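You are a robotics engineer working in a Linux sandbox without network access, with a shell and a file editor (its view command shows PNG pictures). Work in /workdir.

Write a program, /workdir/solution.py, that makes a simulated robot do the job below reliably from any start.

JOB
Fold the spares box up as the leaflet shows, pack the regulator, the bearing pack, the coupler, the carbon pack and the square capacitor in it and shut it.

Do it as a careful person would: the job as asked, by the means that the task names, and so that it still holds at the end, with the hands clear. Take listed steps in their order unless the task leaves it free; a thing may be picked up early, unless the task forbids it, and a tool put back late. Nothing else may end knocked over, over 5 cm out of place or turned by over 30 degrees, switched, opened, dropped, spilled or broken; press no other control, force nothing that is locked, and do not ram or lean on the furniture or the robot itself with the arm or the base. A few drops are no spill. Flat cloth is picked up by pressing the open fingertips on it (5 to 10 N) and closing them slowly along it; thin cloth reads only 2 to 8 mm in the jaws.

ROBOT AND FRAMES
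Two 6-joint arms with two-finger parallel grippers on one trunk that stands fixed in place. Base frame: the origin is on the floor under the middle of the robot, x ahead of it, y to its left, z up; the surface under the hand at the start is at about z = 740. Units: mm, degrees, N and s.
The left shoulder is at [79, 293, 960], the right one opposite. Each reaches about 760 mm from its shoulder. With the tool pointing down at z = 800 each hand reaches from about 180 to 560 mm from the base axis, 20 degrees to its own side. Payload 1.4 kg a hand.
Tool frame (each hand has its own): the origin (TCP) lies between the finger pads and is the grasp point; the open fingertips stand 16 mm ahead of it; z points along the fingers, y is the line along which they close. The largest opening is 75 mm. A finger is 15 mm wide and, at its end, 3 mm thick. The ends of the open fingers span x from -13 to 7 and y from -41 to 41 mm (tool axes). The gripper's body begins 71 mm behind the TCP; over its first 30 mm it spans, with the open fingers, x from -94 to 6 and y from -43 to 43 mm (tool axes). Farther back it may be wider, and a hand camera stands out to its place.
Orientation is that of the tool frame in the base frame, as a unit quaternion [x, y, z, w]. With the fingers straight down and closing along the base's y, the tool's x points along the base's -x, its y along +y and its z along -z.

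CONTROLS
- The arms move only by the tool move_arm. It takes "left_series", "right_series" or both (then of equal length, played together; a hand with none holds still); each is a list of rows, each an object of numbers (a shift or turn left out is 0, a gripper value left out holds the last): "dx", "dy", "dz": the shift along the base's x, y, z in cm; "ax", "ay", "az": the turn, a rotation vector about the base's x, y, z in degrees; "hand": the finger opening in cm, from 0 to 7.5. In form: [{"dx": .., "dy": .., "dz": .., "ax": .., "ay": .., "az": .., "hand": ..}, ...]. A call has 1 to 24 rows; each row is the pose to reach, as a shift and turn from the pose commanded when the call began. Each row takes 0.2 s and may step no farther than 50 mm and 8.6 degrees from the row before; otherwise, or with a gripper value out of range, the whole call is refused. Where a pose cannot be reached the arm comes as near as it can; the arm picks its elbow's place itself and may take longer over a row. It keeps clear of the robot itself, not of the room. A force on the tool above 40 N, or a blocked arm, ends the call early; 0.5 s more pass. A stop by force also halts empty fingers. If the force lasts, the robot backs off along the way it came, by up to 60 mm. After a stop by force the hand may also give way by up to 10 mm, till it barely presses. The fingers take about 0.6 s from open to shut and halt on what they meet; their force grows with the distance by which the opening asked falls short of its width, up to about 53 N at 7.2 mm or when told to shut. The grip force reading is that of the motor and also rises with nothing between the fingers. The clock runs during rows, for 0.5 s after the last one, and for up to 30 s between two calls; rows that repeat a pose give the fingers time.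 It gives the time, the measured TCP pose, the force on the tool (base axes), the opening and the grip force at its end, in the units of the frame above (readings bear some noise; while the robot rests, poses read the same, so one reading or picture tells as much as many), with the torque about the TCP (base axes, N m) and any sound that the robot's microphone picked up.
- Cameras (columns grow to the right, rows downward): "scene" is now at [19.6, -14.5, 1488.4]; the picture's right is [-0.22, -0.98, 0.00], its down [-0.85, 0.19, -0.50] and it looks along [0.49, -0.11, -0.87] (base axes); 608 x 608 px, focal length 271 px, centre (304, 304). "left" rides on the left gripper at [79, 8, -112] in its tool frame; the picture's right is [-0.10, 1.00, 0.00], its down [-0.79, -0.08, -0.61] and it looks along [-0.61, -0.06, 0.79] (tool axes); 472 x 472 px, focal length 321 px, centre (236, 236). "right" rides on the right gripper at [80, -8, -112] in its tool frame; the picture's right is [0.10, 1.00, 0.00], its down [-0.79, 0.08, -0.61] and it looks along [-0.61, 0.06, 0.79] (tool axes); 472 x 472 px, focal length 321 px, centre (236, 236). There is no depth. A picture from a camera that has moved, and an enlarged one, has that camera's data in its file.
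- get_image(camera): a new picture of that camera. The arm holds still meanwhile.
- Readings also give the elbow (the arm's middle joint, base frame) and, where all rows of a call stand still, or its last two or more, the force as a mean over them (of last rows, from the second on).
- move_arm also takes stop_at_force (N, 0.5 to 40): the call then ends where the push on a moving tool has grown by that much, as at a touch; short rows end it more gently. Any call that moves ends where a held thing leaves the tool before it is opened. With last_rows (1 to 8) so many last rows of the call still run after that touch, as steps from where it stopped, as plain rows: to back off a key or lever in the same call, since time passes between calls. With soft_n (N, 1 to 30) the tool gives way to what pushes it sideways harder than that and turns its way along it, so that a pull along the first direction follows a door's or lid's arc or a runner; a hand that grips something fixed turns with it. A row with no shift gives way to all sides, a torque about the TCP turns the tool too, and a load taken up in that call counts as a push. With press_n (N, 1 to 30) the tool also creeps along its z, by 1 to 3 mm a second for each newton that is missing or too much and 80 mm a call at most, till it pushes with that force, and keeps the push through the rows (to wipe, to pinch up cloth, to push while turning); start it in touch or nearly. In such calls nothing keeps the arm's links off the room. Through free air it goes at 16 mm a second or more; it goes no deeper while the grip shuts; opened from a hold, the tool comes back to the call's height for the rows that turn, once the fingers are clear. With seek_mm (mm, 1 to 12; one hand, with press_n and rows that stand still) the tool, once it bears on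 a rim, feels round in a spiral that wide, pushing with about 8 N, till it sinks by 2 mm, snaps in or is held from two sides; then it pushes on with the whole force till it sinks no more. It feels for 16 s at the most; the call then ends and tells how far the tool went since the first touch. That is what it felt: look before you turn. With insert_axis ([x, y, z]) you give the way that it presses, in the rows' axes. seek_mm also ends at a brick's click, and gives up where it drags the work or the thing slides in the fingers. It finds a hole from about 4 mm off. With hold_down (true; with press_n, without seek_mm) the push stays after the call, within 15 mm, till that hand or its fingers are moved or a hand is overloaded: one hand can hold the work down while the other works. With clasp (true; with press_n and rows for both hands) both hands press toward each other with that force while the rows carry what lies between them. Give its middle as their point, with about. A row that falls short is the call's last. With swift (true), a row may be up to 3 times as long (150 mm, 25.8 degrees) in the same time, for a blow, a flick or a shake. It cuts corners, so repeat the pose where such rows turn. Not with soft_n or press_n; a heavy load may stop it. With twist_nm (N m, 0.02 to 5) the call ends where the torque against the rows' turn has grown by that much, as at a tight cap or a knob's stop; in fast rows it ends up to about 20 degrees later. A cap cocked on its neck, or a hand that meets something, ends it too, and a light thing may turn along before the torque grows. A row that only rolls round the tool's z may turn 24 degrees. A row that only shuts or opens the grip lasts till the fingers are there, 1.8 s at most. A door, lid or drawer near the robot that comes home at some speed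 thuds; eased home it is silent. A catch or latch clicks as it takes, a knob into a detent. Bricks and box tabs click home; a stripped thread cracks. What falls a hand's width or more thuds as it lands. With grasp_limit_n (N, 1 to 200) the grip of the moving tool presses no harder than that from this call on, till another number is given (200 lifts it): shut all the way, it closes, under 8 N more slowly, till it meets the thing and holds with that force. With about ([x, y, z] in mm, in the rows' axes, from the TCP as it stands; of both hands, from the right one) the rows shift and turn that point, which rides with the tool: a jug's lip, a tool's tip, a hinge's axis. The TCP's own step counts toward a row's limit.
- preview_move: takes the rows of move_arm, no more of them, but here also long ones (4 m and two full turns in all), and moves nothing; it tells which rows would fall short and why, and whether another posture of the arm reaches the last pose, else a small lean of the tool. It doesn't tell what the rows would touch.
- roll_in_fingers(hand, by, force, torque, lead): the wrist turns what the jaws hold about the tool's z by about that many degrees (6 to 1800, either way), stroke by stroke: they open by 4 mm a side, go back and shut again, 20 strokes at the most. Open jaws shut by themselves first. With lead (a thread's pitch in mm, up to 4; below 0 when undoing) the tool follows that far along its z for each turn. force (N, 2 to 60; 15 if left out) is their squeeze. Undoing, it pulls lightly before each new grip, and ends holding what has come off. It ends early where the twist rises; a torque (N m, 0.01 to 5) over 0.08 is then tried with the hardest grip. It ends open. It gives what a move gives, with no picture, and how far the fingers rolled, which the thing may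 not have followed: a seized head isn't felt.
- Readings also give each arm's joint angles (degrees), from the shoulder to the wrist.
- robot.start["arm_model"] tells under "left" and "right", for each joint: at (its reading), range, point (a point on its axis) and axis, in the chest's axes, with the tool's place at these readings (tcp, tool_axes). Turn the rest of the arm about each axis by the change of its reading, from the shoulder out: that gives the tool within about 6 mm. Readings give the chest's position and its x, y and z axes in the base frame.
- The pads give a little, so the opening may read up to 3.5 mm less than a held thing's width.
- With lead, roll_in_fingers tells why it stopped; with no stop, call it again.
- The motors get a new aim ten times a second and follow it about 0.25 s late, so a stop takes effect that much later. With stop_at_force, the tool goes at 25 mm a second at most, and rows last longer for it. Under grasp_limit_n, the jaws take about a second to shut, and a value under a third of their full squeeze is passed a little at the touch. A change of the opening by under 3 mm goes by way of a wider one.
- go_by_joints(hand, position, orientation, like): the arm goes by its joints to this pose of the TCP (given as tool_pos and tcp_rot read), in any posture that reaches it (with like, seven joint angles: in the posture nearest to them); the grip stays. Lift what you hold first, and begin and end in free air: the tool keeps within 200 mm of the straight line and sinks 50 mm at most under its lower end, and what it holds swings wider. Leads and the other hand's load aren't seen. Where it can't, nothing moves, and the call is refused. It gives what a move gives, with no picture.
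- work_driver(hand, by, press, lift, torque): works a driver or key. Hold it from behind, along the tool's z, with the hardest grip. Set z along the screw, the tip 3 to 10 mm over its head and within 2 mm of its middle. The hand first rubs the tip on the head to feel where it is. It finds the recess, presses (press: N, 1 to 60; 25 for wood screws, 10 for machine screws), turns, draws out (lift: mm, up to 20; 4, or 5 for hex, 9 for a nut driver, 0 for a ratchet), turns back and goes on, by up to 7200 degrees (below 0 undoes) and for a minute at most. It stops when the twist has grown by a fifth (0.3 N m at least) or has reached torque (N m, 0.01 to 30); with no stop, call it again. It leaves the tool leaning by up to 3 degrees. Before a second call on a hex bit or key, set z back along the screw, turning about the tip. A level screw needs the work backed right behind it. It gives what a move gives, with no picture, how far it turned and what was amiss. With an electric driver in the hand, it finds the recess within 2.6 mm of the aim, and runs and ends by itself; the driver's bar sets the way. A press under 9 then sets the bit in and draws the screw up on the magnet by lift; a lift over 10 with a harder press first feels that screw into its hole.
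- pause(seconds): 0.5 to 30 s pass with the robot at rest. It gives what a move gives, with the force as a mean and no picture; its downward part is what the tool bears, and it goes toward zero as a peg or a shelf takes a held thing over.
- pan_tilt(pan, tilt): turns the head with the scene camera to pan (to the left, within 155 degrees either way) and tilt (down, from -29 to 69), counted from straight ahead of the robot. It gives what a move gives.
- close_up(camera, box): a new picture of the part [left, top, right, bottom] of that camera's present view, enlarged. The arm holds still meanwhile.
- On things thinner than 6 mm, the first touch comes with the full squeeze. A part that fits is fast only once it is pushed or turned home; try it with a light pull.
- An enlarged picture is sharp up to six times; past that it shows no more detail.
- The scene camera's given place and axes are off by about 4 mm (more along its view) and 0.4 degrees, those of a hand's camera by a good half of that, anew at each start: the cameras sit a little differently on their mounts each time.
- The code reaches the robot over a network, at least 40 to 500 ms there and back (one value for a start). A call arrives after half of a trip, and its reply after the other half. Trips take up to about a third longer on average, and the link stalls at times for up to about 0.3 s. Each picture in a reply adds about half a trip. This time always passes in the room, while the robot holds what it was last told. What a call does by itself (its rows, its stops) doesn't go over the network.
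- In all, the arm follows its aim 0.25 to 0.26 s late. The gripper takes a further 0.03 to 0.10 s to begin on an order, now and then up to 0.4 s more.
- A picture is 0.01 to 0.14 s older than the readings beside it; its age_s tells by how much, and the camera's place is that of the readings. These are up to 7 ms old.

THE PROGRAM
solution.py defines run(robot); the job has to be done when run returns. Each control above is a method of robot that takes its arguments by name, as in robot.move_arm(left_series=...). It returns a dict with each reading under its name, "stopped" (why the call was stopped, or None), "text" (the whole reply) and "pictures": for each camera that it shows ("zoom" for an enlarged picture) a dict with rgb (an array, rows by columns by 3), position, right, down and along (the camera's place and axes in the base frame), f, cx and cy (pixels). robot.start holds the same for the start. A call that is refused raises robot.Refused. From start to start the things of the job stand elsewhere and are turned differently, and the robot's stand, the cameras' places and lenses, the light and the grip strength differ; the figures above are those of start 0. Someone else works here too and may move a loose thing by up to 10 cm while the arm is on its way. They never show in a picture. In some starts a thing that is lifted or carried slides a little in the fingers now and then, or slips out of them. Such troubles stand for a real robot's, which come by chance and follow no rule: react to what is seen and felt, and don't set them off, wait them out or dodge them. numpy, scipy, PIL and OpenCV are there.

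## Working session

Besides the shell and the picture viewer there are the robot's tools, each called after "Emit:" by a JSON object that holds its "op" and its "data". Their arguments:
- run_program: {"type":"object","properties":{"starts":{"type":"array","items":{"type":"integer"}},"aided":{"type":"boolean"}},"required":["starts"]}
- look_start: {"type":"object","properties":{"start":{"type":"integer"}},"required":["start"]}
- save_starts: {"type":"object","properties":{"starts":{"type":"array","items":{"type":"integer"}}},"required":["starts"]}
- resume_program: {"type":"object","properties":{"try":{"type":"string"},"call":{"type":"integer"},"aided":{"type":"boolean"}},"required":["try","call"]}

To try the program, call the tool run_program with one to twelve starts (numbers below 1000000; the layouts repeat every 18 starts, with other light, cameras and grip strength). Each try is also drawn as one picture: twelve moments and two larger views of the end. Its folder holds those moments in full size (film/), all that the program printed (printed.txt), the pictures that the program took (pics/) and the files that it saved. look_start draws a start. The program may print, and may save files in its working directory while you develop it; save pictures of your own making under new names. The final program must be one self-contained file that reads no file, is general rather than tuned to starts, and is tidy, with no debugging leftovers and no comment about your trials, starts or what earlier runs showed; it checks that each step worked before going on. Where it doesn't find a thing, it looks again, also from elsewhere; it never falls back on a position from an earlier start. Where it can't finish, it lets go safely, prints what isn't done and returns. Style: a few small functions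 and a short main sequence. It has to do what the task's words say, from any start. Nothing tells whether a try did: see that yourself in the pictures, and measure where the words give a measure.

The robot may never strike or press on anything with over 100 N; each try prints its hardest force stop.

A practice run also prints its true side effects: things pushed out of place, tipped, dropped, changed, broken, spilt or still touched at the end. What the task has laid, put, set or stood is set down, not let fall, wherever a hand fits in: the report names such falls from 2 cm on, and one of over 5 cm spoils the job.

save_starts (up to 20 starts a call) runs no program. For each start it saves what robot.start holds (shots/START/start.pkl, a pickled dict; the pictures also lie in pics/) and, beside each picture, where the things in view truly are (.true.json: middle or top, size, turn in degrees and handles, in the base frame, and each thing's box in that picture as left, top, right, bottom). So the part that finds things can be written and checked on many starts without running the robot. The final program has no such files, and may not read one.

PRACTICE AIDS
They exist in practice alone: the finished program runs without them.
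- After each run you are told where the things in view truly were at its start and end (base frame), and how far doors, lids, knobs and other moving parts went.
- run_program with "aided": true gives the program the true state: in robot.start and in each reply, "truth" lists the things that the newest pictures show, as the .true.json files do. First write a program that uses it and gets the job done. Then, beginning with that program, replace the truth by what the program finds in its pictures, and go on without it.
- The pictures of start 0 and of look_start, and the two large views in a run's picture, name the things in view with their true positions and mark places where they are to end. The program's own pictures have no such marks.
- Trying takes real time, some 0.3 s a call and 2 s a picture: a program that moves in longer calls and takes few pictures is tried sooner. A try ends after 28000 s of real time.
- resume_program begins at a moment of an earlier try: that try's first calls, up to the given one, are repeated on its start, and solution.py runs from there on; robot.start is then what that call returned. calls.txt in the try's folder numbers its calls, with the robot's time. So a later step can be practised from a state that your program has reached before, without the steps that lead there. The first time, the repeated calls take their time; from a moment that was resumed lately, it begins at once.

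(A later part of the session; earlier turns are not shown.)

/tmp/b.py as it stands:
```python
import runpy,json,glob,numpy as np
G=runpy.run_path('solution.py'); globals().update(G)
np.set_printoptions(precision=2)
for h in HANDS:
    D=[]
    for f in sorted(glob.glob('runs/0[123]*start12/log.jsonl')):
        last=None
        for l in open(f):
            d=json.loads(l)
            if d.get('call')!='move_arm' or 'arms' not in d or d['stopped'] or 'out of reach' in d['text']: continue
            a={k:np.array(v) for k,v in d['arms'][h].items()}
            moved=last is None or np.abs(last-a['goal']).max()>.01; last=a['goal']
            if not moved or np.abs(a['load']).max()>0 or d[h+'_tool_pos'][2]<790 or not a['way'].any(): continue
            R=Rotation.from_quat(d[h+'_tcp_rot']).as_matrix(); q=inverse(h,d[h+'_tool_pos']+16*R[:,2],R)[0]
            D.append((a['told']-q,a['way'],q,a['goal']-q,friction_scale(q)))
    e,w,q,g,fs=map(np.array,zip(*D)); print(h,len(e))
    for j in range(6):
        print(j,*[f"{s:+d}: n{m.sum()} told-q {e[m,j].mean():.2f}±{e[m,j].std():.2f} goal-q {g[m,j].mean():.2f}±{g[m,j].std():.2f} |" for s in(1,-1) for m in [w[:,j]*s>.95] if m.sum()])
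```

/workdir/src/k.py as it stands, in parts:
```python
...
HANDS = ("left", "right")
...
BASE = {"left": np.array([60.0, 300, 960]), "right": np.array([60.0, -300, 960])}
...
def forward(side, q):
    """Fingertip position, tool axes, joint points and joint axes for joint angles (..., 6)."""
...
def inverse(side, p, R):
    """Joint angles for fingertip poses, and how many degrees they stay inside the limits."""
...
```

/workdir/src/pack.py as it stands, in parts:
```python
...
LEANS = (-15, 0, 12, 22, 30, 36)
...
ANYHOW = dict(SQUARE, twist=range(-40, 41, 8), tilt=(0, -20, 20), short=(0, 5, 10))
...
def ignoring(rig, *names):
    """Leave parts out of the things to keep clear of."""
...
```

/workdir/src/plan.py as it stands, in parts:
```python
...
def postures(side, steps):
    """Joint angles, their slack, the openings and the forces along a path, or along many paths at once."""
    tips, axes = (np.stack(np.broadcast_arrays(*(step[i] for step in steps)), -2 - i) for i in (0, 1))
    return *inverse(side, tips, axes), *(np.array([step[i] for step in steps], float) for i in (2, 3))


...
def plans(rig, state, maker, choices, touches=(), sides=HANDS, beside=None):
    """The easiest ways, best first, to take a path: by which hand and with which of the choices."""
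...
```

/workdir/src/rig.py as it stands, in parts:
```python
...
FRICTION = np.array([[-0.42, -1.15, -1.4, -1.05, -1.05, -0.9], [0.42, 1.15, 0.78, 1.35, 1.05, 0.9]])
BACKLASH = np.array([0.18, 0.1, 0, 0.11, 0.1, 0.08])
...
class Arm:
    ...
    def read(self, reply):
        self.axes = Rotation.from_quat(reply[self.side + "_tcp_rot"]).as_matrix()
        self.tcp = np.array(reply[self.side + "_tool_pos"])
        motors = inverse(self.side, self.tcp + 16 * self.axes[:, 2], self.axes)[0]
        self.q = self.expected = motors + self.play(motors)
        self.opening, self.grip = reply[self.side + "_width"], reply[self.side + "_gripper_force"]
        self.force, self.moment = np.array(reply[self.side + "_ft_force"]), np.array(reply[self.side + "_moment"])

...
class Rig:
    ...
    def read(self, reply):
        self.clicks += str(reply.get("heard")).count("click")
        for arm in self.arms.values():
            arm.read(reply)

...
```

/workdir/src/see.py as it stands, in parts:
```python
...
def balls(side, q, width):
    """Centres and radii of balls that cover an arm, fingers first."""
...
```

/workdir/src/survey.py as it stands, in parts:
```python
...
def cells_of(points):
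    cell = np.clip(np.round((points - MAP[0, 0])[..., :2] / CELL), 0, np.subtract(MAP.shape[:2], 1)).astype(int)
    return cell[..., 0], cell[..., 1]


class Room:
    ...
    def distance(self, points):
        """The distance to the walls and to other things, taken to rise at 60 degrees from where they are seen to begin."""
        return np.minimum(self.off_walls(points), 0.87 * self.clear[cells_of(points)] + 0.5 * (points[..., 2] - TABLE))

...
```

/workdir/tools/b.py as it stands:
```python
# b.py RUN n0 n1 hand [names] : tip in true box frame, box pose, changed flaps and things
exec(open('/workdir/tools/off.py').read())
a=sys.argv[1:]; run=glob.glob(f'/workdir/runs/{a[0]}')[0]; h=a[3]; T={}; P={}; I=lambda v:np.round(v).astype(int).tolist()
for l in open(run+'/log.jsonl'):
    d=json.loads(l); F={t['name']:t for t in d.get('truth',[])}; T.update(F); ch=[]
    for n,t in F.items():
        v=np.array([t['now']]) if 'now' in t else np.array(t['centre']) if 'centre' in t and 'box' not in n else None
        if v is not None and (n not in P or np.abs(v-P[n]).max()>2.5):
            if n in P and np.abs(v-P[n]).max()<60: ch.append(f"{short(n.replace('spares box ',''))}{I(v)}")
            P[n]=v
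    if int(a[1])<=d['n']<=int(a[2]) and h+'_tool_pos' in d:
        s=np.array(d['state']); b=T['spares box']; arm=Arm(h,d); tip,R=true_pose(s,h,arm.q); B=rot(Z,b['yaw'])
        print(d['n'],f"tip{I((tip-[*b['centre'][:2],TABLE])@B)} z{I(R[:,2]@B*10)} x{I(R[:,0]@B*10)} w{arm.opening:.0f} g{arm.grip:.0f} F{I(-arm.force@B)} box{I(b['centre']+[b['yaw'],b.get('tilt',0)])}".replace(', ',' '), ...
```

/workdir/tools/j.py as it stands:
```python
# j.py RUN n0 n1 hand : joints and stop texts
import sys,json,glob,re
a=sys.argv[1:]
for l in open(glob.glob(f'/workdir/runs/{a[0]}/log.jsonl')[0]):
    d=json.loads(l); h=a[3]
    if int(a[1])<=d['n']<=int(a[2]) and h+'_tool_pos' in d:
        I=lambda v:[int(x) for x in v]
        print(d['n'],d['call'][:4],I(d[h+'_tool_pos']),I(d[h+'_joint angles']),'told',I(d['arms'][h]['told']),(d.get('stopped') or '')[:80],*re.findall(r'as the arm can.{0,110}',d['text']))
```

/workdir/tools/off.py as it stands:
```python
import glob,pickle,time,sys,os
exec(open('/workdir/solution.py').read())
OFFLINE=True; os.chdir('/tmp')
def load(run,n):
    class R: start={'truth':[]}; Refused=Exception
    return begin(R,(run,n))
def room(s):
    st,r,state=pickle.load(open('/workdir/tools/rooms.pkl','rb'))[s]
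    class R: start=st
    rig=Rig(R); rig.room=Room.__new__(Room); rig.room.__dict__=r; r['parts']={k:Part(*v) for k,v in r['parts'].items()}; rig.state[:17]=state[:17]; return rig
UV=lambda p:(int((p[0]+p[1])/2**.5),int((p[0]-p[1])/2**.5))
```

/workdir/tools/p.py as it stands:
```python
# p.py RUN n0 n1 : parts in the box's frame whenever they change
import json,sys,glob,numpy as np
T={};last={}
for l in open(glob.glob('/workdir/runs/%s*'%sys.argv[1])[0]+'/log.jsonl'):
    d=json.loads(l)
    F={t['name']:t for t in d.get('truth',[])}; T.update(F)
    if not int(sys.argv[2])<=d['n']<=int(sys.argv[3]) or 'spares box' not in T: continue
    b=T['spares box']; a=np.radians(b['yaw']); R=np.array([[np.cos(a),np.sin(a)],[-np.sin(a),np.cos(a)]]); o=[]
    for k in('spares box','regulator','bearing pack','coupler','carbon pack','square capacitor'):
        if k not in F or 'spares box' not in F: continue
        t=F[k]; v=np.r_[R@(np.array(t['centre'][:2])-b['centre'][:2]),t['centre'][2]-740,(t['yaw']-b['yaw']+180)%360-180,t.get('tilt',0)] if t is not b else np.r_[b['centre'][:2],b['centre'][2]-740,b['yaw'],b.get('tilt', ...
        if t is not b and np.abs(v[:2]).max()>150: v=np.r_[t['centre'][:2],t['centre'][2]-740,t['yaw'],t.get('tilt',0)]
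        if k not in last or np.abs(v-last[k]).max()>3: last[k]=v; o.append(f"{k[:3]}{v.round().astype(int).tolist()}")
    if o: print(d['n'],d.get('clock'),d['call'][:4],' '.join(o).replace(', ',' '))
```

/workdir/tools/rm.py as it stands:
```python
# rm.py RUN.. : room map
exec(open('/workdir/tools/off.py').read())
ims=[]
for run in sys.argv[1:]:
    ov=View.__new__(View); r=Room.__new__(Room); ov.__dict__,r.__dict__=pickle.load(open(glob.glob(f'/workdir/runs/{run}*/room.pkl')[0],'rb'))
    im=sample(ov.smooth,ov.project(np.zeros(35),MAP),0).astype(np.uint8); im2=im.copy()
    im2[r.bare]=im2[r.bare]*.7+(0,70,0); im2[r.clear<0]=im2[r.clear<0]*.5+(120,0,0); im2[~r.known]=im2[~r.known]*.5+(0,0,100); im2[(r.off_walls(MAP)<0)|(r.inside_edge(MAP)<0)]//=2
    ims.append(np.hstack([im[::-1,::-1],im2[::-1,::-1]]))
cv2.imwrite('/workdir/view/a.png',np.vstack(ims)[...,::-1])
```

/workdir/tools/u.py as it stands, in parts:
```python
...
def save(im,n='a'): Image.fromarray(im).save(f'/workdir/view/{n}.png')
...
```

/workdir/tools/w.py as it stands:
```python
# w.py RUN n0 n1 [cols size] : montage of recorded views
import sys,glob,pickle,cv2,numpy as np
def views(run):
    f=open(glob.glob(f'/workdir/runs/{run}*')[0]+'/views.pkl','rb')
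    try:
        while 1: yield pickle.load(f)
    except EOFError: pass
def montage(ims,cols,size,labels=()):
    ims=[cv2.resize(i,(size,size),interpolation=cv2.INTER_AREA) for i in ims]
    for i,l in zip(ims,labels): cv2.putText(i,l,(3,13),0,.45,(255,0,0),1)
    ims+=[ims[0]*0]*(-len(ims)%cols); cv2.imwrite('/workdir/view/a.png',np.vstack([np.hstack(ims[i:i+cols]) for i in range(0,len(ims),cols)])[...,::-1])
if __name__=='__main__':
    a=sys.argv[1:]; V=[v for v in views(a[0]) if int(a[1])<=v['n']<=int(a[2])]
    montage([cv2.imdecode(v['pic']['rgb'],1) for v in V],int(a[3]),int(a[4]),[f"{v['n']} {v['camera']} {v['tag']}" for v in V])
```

View /workdir/view/a.png

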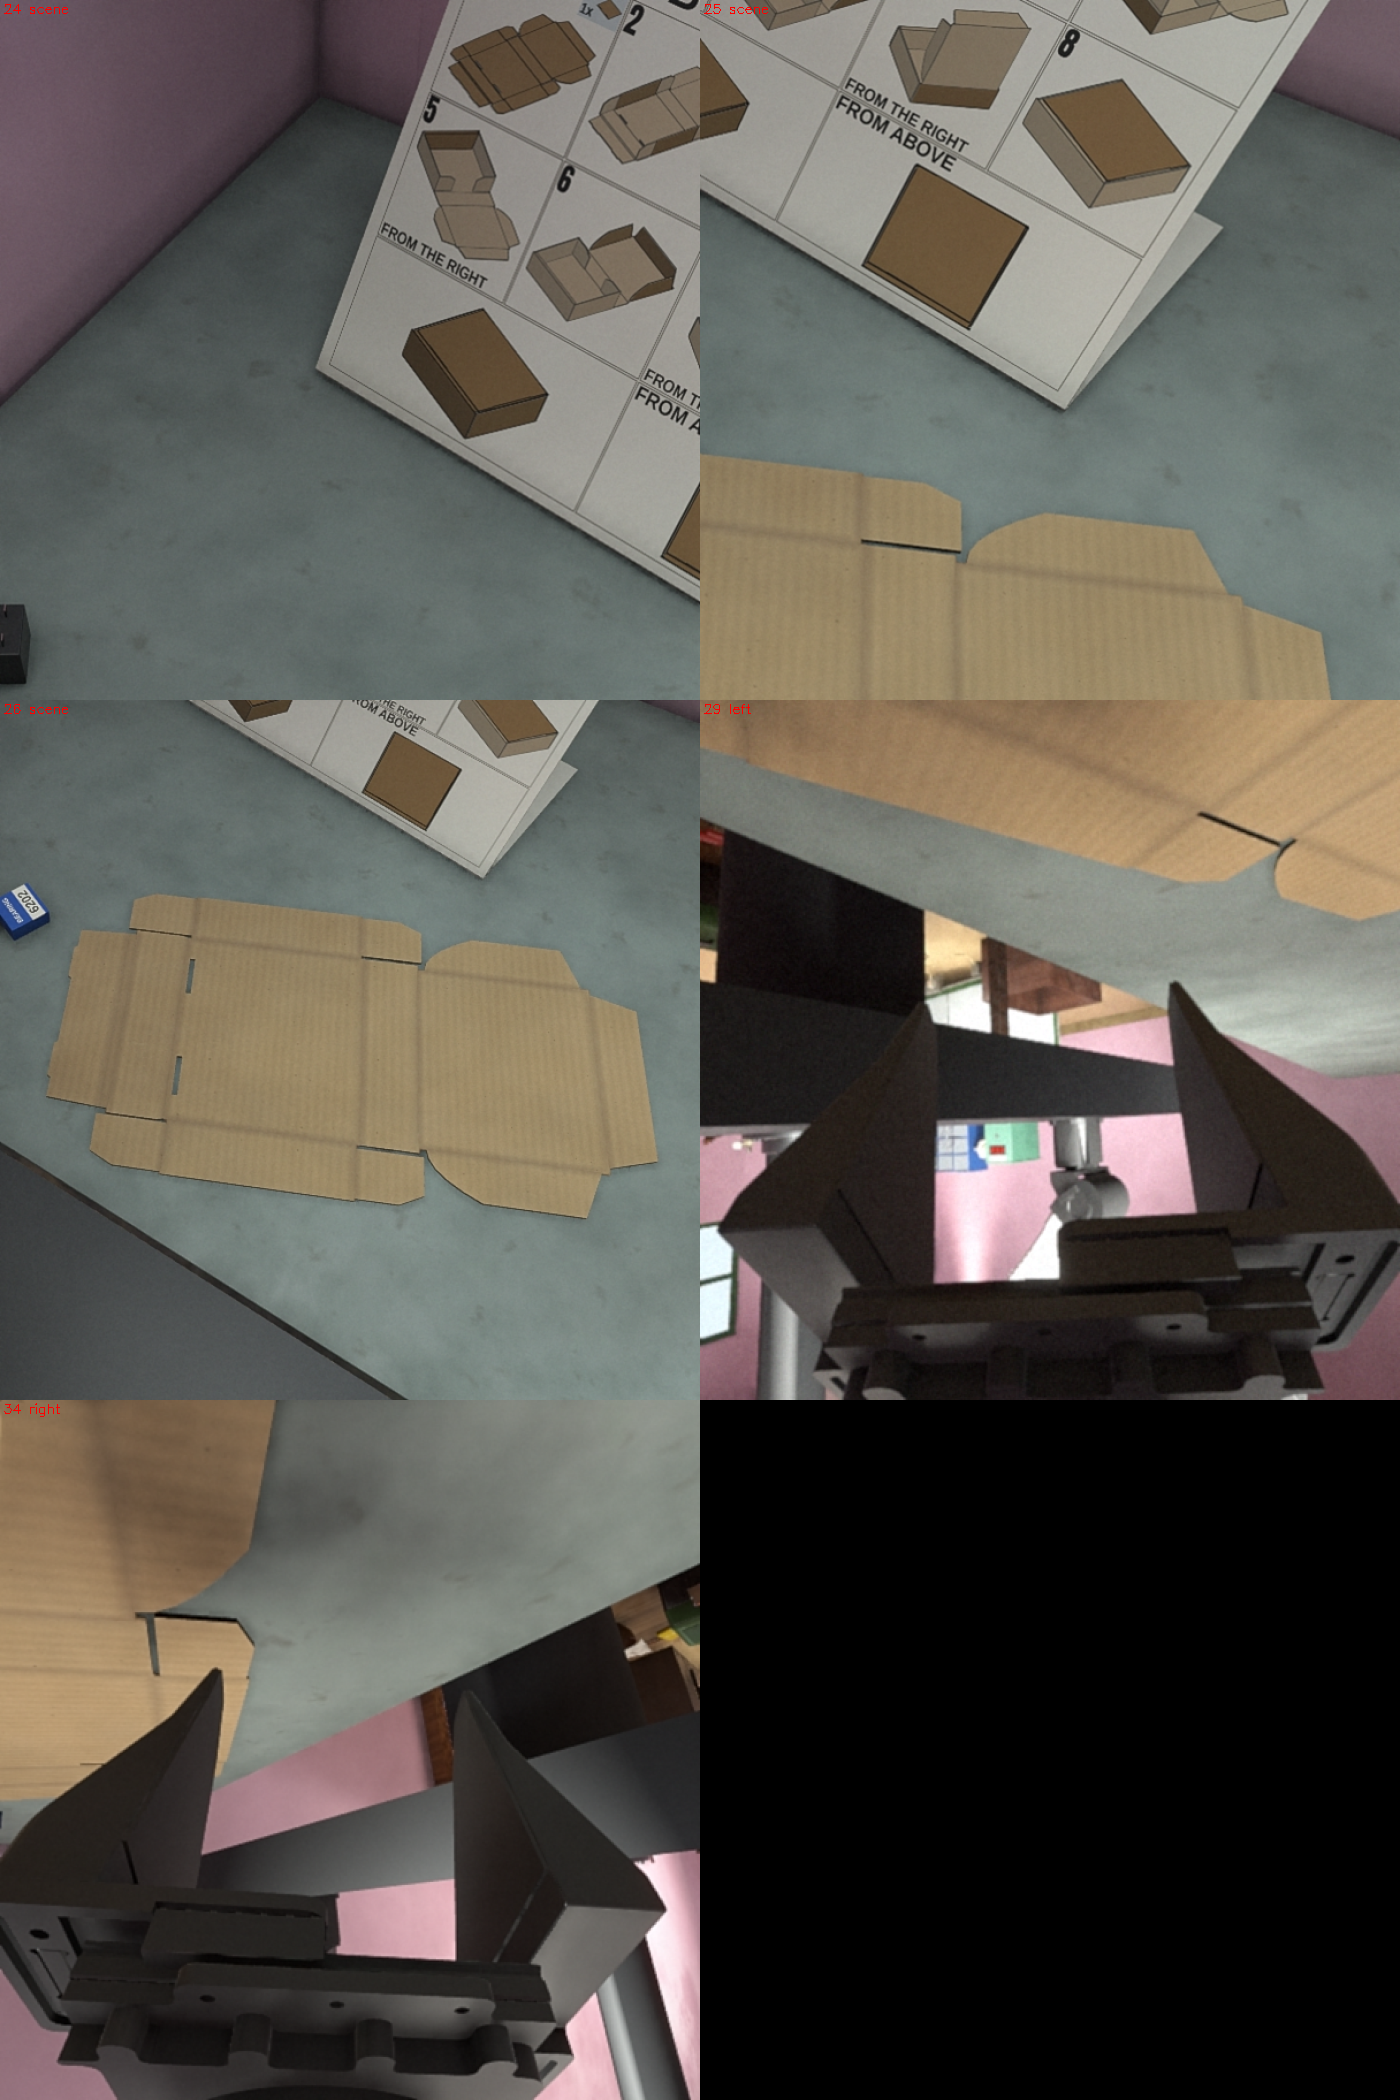

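```bash
cd /workdir; python3 - <<'E'
import json
for l in open('/workdir/runs/083_start2/log.jsonl'):
    d=json.loads(l)
    if d['n']==926: print(d['stopped'])
E
cat > /tmp/a.py <<'E'
exec(open('/workdir/tools/off.py').read())
rig=load('083_start1',765)
print(rig.room.walls,rig.room.edge,rig.room.parts['carbon pack'])
name='carbon pack'
with ignoring(rig,name) as part:
  for lean in LEANS+(43,48):
    p=plans(rig,rig.state,partial(reach_path,part=part,lean=lean,spare=30),ANYHOW,sides=['left'])[0]
    st=p.path(rig.state)[0]; q,sl,w,_=postures('left',st); c,r=balls('left',q,w)
    print(lean,round(p.score),{k:v for k,v in p.path.keywords.items() if k!='part'}.values(),sl.min().round(),(rig.room.distance(c)-r).min().round(),q[-1].round())
print(rig.room.clear[cells_of(np.array([[x,584,0] for x in range(400,600,20)]))])
E
python3 /tmp/a.py 2>&1 | sed 's/np.float64//g; s/dict_values//'
```

```text
stopped in row 23 (right hand): the force on the tool passed its limit at 40 N (the readings are from after the stop); the commanded pose is now the measured one
[(array([0., 1., 0.]), (623.5019126411293))] (array([-1.,  0.,  0.]), (-200.669959947706)) Part(centre=array([459.5, 582. , 750. ]), yaw=156, size=(50, 28, 20), score=0.7300255298614502)
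-15 -12 ([-15, 30, 'left', (180.0), (-32.0), (20.0), (0.0)]) 1.0 -5.0 [ 26.  70. -42.  64. -15.  61.]
0 -19 ([0, 30, 'left', (180.0), (0.0), (0.0), (0.0)]) 0.0 -19.0 [ 31.  69. -43.  64.  -0.  55.]
12 -28 ([12, 30, 'left', (180.0), (24.0), (-20.0), (0.0)]) 23.0 -22.0 [ 33.  56. -19.  43.   7.  53.]
22 -25 ([22, 30, 'left', (270.0), (24.0), (0.0), (10.0)]) 31.0 -19.0 [ 32.  53. -13.  38. -18. -56.]
30 -9 ([30, 30, 'left', (270.0), (24.0), (0.0), (10.0)]) 41.0 -3.0 [ 30.  50.  -6.  30. -26. -57.]
36 1 ([36, 30, 'left', (270.0), (24.0), (0.0), (10.0)]) 48.0 7.0 [ 28.  49.  -1.  24. -31. -57.]
43 13 ([43, 30, 'left', (270.0), (24.0), (0.0), (10.0)]) 49.0 19.0 [ 25.  48.   4.  16. -38. -57.]
48 17 ([48, 30, 'left', (270.0), (24.0), (0.0), (0.0)]) 44.0 20.0 [ 25.  48.   6.  11. -43. -56.]
[360.4 340.4 320.4 300.4 280.4 262.8 245.3 229.3 213.4 197.5]
```

```bash
cd /workdir; python3 tools/rm.py 083_start1 && cp view/a.png /tmp/m.png && python3 tools/w.py 083_start1 781 789 3 333 && python3 -c "
import cv2,numpy as np
a=cv2.imread('/tmp/m.png');b=cv2.imread('/workdir/view/a.png');cv2.imwrite('/workdir/view/a.png',np.vstack([a[:,:999],b]))"; python3 tools/p.py 083_start1 780 796
```

```text
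780 None clos spa[434 126 1 154 0] reg[-46 52 19 -88 0] bea[-50 5 12 91 0] cou[-11 15 13 -57 0] car[457 584 10 -24 0] squ[427 492 17 -147 0]
789 1722.3 move car[464 590 10 -26 0]
790 1725.7 move car[435 618 10 -1 0]
```

View /workdir/view/a.png

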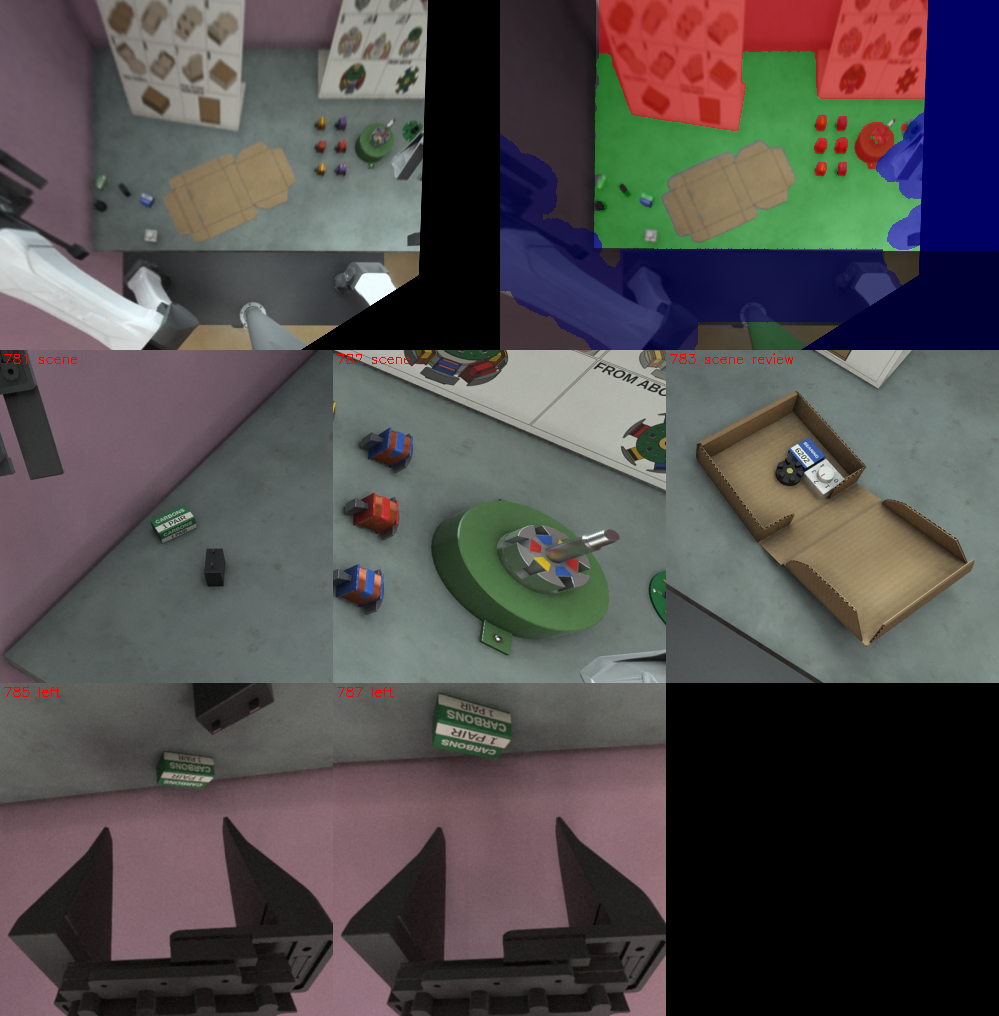

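```bash
cd /workdir; cat > /tmp/a.py <<'E'
exec(open('/workdir/tools/off.py').read())
rig=load('083_start2',924)
print(rig.room.walls,rig.room.parts['coupler'])
for y in range(-100,-400,-50): print(y,rig.room.clear[cells_of(np.array([[x,y,0] for x in range(550,800,30)]))].round())
E
python3 /tmp/a.py | sed 's/np.float64//g'; python3 - <<'E'
import json,glob,numpy as np
# all force stops in 082/083 with tip height and elbow
for f in sorted(glob.glob('/workdir/runs/08[0-3]*/log.jsonl')):
    for l in open(f):
        if 'passed its limit' in l:
            d=json.loads(l); h='right' if 'right hand' in d['stopped'] else 'left'
            if d[h+'_tool_pos'][2]>800: print(f[14:26],d['n'],h[0],[int(v) for v in d[h+'_tool_pos']],[int(v) for v in d[h+'_joint angles']],[int(v) for v in d[h+'_ft_force']],d['stopped'][11:18],'back' in d['text'])
E
python3 tools/p.py 083_start1 708 766 | cut -c1-150
```

```text
[(array([0.7, 0.7, 0. ]), (520.4305909532991))] Part(centre=array([ 653. , -183. ,  748.5]), yaw=0, size=(40, 40, 17), score=0.6499594449996948)
-100 [128. 129. 134. 141. 153. 162. 174. 187. 201.]
-150 [ 76.  77.  82.  93. 105. 117. 127. 141. 153.]
-200 [ 28.  29.  38.  50.  62.  73.  85.  98. 108.]
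-250 [-14. -20.  -8.   6.  18.  30.  43.  52.  70.]
-300 [-40. -64. -57. -44. -30. -18.  -9.  13.  26.]
-350 [ -66.  -90. -104.  -90.  -76.  -67.  -49.  -35.  -22.]
083_start2/l 926 r [622, -236, 931] [6, 44, 0, 59, 39, 92, 4] [14, 3, 3] row 23  False
708 None clos spa[432 131 1 155 0] reg[249 387 16 84 0] bea[390 407 9 67 0] cou[367 589 10 -158 0] car[457 584 10 -24 0] squ[427 492 17 -147 0]
715 1548.9 move reg[244 387 16 86 0]
716 1550.8 move reg[255 375 104 81 1]
717 1555.6 move reg[-43 65 106 -93 1]
718 1558.8 move reg[-43 34 19 -89 1]
728 1580.7 move bea[400 400 9 69 0]
729 1582.7 move bea[389 386 90 69 1]
730 1588.3 move bea[11 -102 97 149 14]
731 1591.5 move bea[-50 -18 96 95 1]
732 1595.1 move reg[-42 46 19 -92 0] bea[-49 0 20 88 26]
733 1598.5 move bea[-48 4 12 88 0]
743 1621.4 move cou[385 585 11 -148 1]
744 1623.7 move cou[379 556 81 -148 2]
745 1629.5 move cou[314 325 254 87 17]
746 1632.7 move cou[270 229 88 37 1]
747 1635.6 move cou[267 198 11 37 2]
759 1662.8 move cou[274 197 11 34 0]
760 1664.7 move cou[276 205 99 34 1]
761 1669.1 move cou[-2 22 100 -62 1]
762 1672.2 move cou[-9 -3 13 -58 0]
763 1675.3 move spa[434 126 1 154 0] reg[-46 52 19 -88 0] cou[-11 15 13 -57 0]
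```

```bash
cd /workdir; python3 tools/b.py 083_start1 730 733 left | cut -c1-110;  python3 tools/b.py 083_start1 761 763 left | cut -c1-110; python3 tools/j.py 083_start1 731 733 left; grep -i -E "slid|slip" runs/083_start1/*.txt | head -3 | cut -c1-200
```

```text
730 tip[15 -104 99] z[-1 2 -10] x[8 -6 -1] w41 g23 F[-13 -4 1] box[432 129 741 154 0] 
731 tip[-52 -22 96] z[0 4 -9] x[0 -9 -4] w41 g23 F[-17 -3 2] box[432 129 741 154 0] 
732 tip[-53 -6 13] z[0 4 -9] x[0 -9 -4] w39 g25 F[-3 1 -8] box[432 129 741 154 0] r[450, 69, 759] 
733 tip[-48 -58 90] z[0 4 -9] x[0 -9 -4] w51 g0 F[-2 -2 5] box[434 131 741 154 0] bp[475, 106, 752] 
761 tip[10 25 99] z[-2 0 -10] x[10 0 -2] w36 g22 F[-7 1 1] box[434 131 741 154 0] 
762 tip[2 0 11] z[-2 0 -10] x[10 0 -2] w36 g23 F[3 2 -8] box[434 130 741 154 0] 
763 tip[13 0 94] z[-2 0 -10] x[10 0 -2] w48 g0 F[-1 -1 5] box[434 126 741 154 0] r[453, 59, 759] bp[477, 99, 7
731 move [489, 136, 846] [18, 55, 0, 53, 80, 69, -101] told [-18, 56, -38, 81, 21, 103] 
732 move [483, 120, 762] [20, 59, 0, 64, 63, 68, -99] told [-21, 61, -23, 61, 21, 98] 
733 move [502, 170, 839] [13, 55, 0, 54, 79, 68, -102] told [-13, 54, -38, 81, 20, 103] 
```

```bash
cd /workdir; python3 - <<'E'
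import json,numpy as np
np.set_printoptions(precision=1,suppress=True,linewidth=200)
for l in open('/workdir/runs/083_start1/log.jsonl'):
    d=json.loads(l)
    if 729<=d['n']<=735 and 'left_joint angles' in d:
        a=d['arms']['left']; print(d['n'],d['call'],np.array(a['goal']),np.array(a['told']),np.array(d['left_joint angles']),np.array(d['state'][:3]))
        if d['n'] in (730,731): print(np.array(a['friction']),d['text'][-420:])
E
```

```text
729 move_arm [ 11.8  17.8  25.7  36.6 -18.2 -49.2] [  8.8  17.3  24.5  37.8 -18.9 -50.1] [ -9.1  18.6   0.  115.8  36.4 108.   49.6] [433.6 125.  153.7]
730 move_arm [-16.   55.1 -36.8  80.1  20.8 102.1] [-11.1  44.9 -17.8  67.4   9.8  56. ] [ 10.7  43.5   0.   73.7  66.   81.4 -54. ] [433.6 125.  153.7]
[[ 2.2 -0.4 -1.2 -1.3 -0.6 -0.8]
 [-2.9  1.1  1.1  1.2  0.8  0.8]] .2, 1.7, 1.6]
right_moment: [0.07, 0.14, -0.03]
right_width: 75.0
right_gripper_force: 0.0
right_joint angles: [1.9, -45.9, 0.0, 116.3, 53.1, 91.8, -1.1]
right_elbow: [-110.1, -306.0, 1144.0]
left joints allow a turn about the tool's z of: [60.0, -180.0]
chest position: [-0.1, -0.0, 959.9]
chest axes: [[1.0, 0.0, 0.0], [0.0, 1.0, 0.0], [0.0, 0.0, 1.0]]
head pan, tilt: [32.4, 59.3]
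stops so far: 2, the hardest at 40 N
731 move_arm [-16.   55.1 -36.8  80.1  20.8 102.1] [-19.   56.7 -38.   81.5  21.7 103. ] [  18.6   55.2    0.    53.5   80.2   69.3 -101.7] [433.6 125.  153.7]
[[ 2.2 -0.4 -1.2 -1.3 -0.6 -0.8]
 [-2.9  1.1  1.1  1.2  0.8  0.8]] -0.3, 1.3, 1.4]
right_moment: [0.12, 0.12, 0.03]
right_width: 75.0
right_gripper_force: 0.1
right_joint angles: [1.9, -45.9, 0.0, 116.3, 53.1, 91.8, -1.1]
right_elbow: [-110.1, -306.0, 1144.0]
left joints allow a turn about the tool's z of: [10.0, -20.0]
chest position: [-0.1, -0.0, 959.9]
chest axes: [[1.0, 0.0, 0.0], [0.0, 1.0, 0.0], [0.0, 0.0, 1.0]]
head pan, tilt: [32.4, 59.3]
stops so far: 2, the hardest at 40 N
732 move_arm [-18.   59.6 -25.2  63.1  20.9  99.9] [-21.1  61.9 -23.7  61.6  21.6  99. ] [ 20.5  59.3   0.   64.9  63.2  68.9 -99.5] [433.6 125.  153.7]
733 move_arm [-16.   55.1 -36.8  80.1  20.8 102.1] [-13.4  54.2 -38.1  81.6  20.8 103.1] [  13.7   55.8    0.    54.    79.2   68.6 -102. ] [433.6 125.  153.7]
735 move_arm [ 38.8 -42.9  25.6  56.6  -5.7  -2.5] [ 33.6 -25.6  16.2  57.9   0.2  16.1] [-33.  -25.2   0.  105.2  59.4  89.  -17.3] [433.6 125.  153.7]
```

```bash
cd /workdir; python3 - <<'E'
import json,numpy as np,glob
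np.set_printoptions(precision=1,suppress=True,linewidth=200)
for f in sorted(glob.glob('/workdir/runs/08[23]*/log.jsonl')):
    L=open(f).readlines()
    o=[]
    for k in (len(L)//3,-1):
        d=json.loads(L[k])
        for h in('left','right'): F=np.array(d['arms'][h]['friction']); o.append(str((F[1]-F[0])/2))
    print(f[14:25],*o)
E
```

```text
082_start0/ [0.5 0.9 1.  1.2 0.9 0.7] [0.1 0.8 0.9 1.2 1.2 1. ] [0.3 0.6 0.9 1.3 0.8 0.6] [0.9 0.8 0.6 1.3 1.  1.1]
082_start1/ [0.2 0.8 1.2 1.1 0.6 0.9] [0.4 1.  1.1 1.4 0.9 0.8] [0.2 0.8 0.9 1.2 0.7 0.7] [0.4 0.8 1.1 1.3 0.9 0.8]
082_start12 [0.3 0.9 1.  1.3 1.  1. ] [ 1.   0.9  0.8  1.3  0.7 -0. ] [0.2 0.8 1.2 1.3 1.  0.9] [0.6 0.8 1.1 1.  0.5 0.9]
082_start2/ [0.5 1.  0.9 1.1 0.8 0.8] [0.1 0.7 1.  0.9 0.9 0.9] [0.5 0.8 1.  1.1 1.  0.5] [-2.5  0.4  1.   0.7  1.1  0.6]
082_start5/ [0.5 1.  1.1 1.2 1.  0.9] [0.5 1.1 1.1 1.2 0.9 0.7] [0.3 1.  1.2 1.4 1.1 0.7] [0.1 0.5 1.1 1.4 1.  0.7]
082_start7/ [0.4 1.  1.1 1.3 1.  0.7] [0.4 1.  1.2 1.3 0.9 0.8] [0.5 0.8 1.2 1.5 0.9 0.7] [0.7 0.4 1.  1.  0.9 0.8]
083_start0/ [0.5 1.  1.  1.2 0.9 0.7] [0.4 0.9 1.  1.  0.9 1. ] [0.3 0.9 1.2 1.5 0.9 0.7] [1.2 0.5 0.1 1.  0.3 1.3]
083_start1/ [-0.4  0.6  1.1  1.1  0.9  1. ] [0.3 0.9 1.1 1.4 1.  0.8] [-4.1  0.8  1.1  1.3  1.   0.8] [0.6 0.8 1.  1.5 0.8 0.9]
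083_start12 [0.3 1.  1.1 1.2 1.  0.9] [0.6 0.9 1.  1.2 0.9 0.4] [0.2 1.  1.5 1.4 1.1 0.9] [-1.6  0.5  0.8  1.   1.1  0.9]
083_start2/ [0.5 1.1 1.  1.1 0.8 0.8] [0.3 0.8 0.9 0.7 0.9 0.6] [0.4 0.8 1.  1.  0.9 0.7] [-0.   1.3  1.1  0.8  1.2  0.9]
083_start3/ [0.5 1.1 1.1 1.2 1.  0.9] [-0.   0.7  1.   0.8  1.1  1.2] [0.3 0.8 1.  1.1 1.  0.8] [-3.1  0.4  1.   1.5  1.5  0.2]
083_start5/ [0.5 1.  1.  1.3 1.1 0.9] [0.6 0.8 0.9 1.2 0.6 0.8] [0.4 0.8 1.1 1.2 1.1 0.9] [0.6 0.7 1.1 1.7 0.3 0.6]
083_start7/ [0.4 1.  1.1 1.4 1.  0.7] [0.5 0.9 1.1 1.5 1.  0.8] [0.5 1.  1.1 1.3 1.  0.7] [0.3 0.7 1.1 1.2 0.7 0.8]
```

```bash
cd /workdir; cat > /tmp/a.py <<'E'
exec(open('/workdir/tools/off.py').read())
np.set_printoptions(precision=2)
ALL=[]
for f in sorted(glob.glob('/workdir/runs/08[23]*/log.jsonl')):
    R={h:[] for h in HANDS}; prev={}
    for l in open(f):
        d=json.loads(l)
        if d['call']!='move_arm' or 'arms' not in d or d['stopped']: continue
        for h in HANDS:
            a={k:np.array(v) for k,v in d['arms'][h].items()}
            A=Rotation.from_quat(d[h+'_tcp_rot']).as_matrix(); tip=np.array(d[h+'_tool_pos'])+16*A[:,2]; q=inverse(h,tip,A)[0]
            if h in prev and np.abs(prev[h]-a['told']).max()>1 and tip[2]>795 and np.abs(a['told']-a['goal']).max()<5 and not a['load'].any():
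                R[h].append(np.r_[a['told']-q,a['way'],tip[2]>1000,np.abs(prev[h]-a['told']).max()>25,q,a['goal']-a['told']])
            prev[h]=a['told']
    o=[]
    for h in HANDS:
        r=np.array(R[h]); ALL.append(r); r=r[r[:,12]==0]
        o.append(np.array([(np.median(r[r[:,6+j]==1,j])-np.median(r[r[:,6+j]==-1,j]))/2 for j in range(6)]))
    print(f[14:25],*o)
r=np.concatenate(ALL); np.save('/tmp/fr.npy',r)
for lab,m in(('park',r[:,12]==1),('travel',(r[:,12]==0)&(r[:,13]==1)),('slow',(r[:,12]==0)&(r[:,13]==0))):
    for w in(-1,1): print(lab,w,m.sum(),np.array([np.median(r[m&(r[:,6+j]==w),j]) for j in range(6)]),np.array([np.std(r[m&(r[:,6+j]==w),j]) for j in range(6)]))
E
python3 /tmp/a.py 2>&1 | grep -v -i warn | grep -v "ret\b" | grep -v -E "return|arrmean"
```

```text
082_start0/ [0.36 1.7   nan 1.26 0.94 0.64] [0.19 1.69 0.29 1.17 1.42 0.87]
082_start1/ [0.29 1.39 0.99 1.19 0.95 0.89] [0.47 1.84 1.08 1.46 0.89 0.86]
082_start12 [0.3  1.77 1.15 1.55 1.11 0.9 ] [0.35 1.52 0.94 1.21 0.98 1.03]
082_start2/ [0.52 1.92 0.63 0.98 0.04 0.63] [0.25 1.64 1.37 1.31 1.03 0.67]
082_start5/ [0.43 1.81 1.33 1.33 1.05 0.79] [0.47 1.61 1.31 1.59 1.   0.74]
082_start7/ [0.43 1.66 1.12 1.41 0.97 0.57] [0.37 1.66 1.18 1.51 1.31 0.86]
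083_start0/ [0.38 1.77 0.79 1.43 1.09 0.65] [0.37 1.7  0.97 1.17 1.09 1.05]
083_start1/ [0.28 1.37 1.06 1.42 1.03 0.91] [0.42 1.65 1.   1.62 0.86 0.82]
083_start12 [0.34 1.78 1.26 1.52 0.98 0.98] [0.33 1.48 0.76 1.15 0.7  1.02]
083_start2/ [0.41 1.73 0.99 1.36 0.9  0.66] [0.27 1.64 1.   1.17 1.02 0.7 ]
083_start3/ [0.43 1.77 1.01 1.22 1.17 0.88] [0.2  1.68 1.33 1.17 1.22 0.78]
083_start5/ [0.41 1.78 1.1  1.2  1.23 0.9 ] [0.52 1.62 1.04 1.29 0.84 0.66]
083_start7/ [0.42 1.55 1.05 1.54 0.98 0.66] [0.41 1.44 1.04 1.49 1.1  0.88]
park -1 705 [-0.47 -0.37 -1.44 -1.39 -0.7  -0.84] [1.69 0.58 1.1  0.73 1.14 0.8 ]
park 1 705 [0.26 0.47 0.77 1.42 0.5  0.77] [0.58 0.56 0.83 0.73 2.17 0.75]
travel -1 829 [-0.37 -1.64 -1.36 -1.02 -1.1  -0.84] [0.2  0.65 0.99 0.94 0.77 0.35]
travel 1 829 [0.32 1.42 0.68 1.57 1.06 0.85] [0.28 0.65 0.65 1.01 0.55 0.44]
slow -1 603 [-0.42 -1.9  -1.35 -1.12 -1.   -0.84] [0.21 0.74 1.17 1.14 0.54 0.39]
slow 1 603 [0.36 1.47 0.79 1.76 0.98 0.77] [0.28 0.74 0.81 1.24 0.61 0.33]
```

```bash
cd /workdir; cat > /tmp/a.py <<'E'
exec(open('/workdir/tools/off.py').read())
np.set_printoptions(precision=2)
r=np.load('/tmp/fr.npy'); r=r[r[:,12]==0]; d,way,q=r[:,:6],r[:,6:12],r[:,14:20]
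tip,R,P,A=forward('left',q); rad=lambda p:np.hypot(*(p-BASE['left'])[:,:2].T)
reach=rad(P[:,4]); sc=np.ones_like(q); sc[:,1]=np.interp(reach,[330,500],[1,1.6])
old=(FRICTION.sum(0)+way*np.ptp(FRICTION,axis=0)*sc)/2
def tipe(p): e=np.linalg.norm(forward('left',q+d-p)[0]-tip,axis=1); return np.quantile(e,(.5,.8,.9))
print('fixed',np.median(abs(d-old),0),tipe(old))
play=0.85*np.cos(np.radians(q[:,1:4].sum(1)))[:,None]*np.eye(6)[3]-BACKLASH*way
print('learnt',np.median(abs(d+r[:,20:26]-play),0),tipe(play-r[:,20:26]))
new=old.copy()
for j in range(6):
    F=np.c_[np.ones(len(q)),way[:,j],way[:,j]*(reach-450)/100,(reach-450)/100][:,:4 if j==1 else 2]; w=np.ones(len(q))
    for _ in range(20): c=np.linalg.lstsq(F*w[:,None],d[:,j]*w,rcond=None)[0]; w=1/np.sqrt(1+((d[:,j]-F@c)/.3)**2)
    new[:,j]=F@c; print(j,c)
print('new',np.median(abs(d-new),0),tipe(new),np.quantile(reach,(.05,.5,.95)))
E
python3 /tmp/a.py
```

```text
fixed [0.13 0.3  0.39 0.45 0.25 0.21] [3.91 6.89 8.5 ]
learnt [0.16 0.52 0.36 0.48 0.25 0.22] [ 5.3  10.08 14.22]
0 [-0.03  0.35]
1 [-0.21  1.74  0.36 -0.08]
2 [-0.29  1.04]
3 [0.28 1.37]
4 [-0.01  1.01]
5 [0.   0.83]
new [0.14 0.23 0.38 0.43 0.24 0.2 ] [3.21 6.24 7.9 ] [275.54 424.13 519.67]
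```

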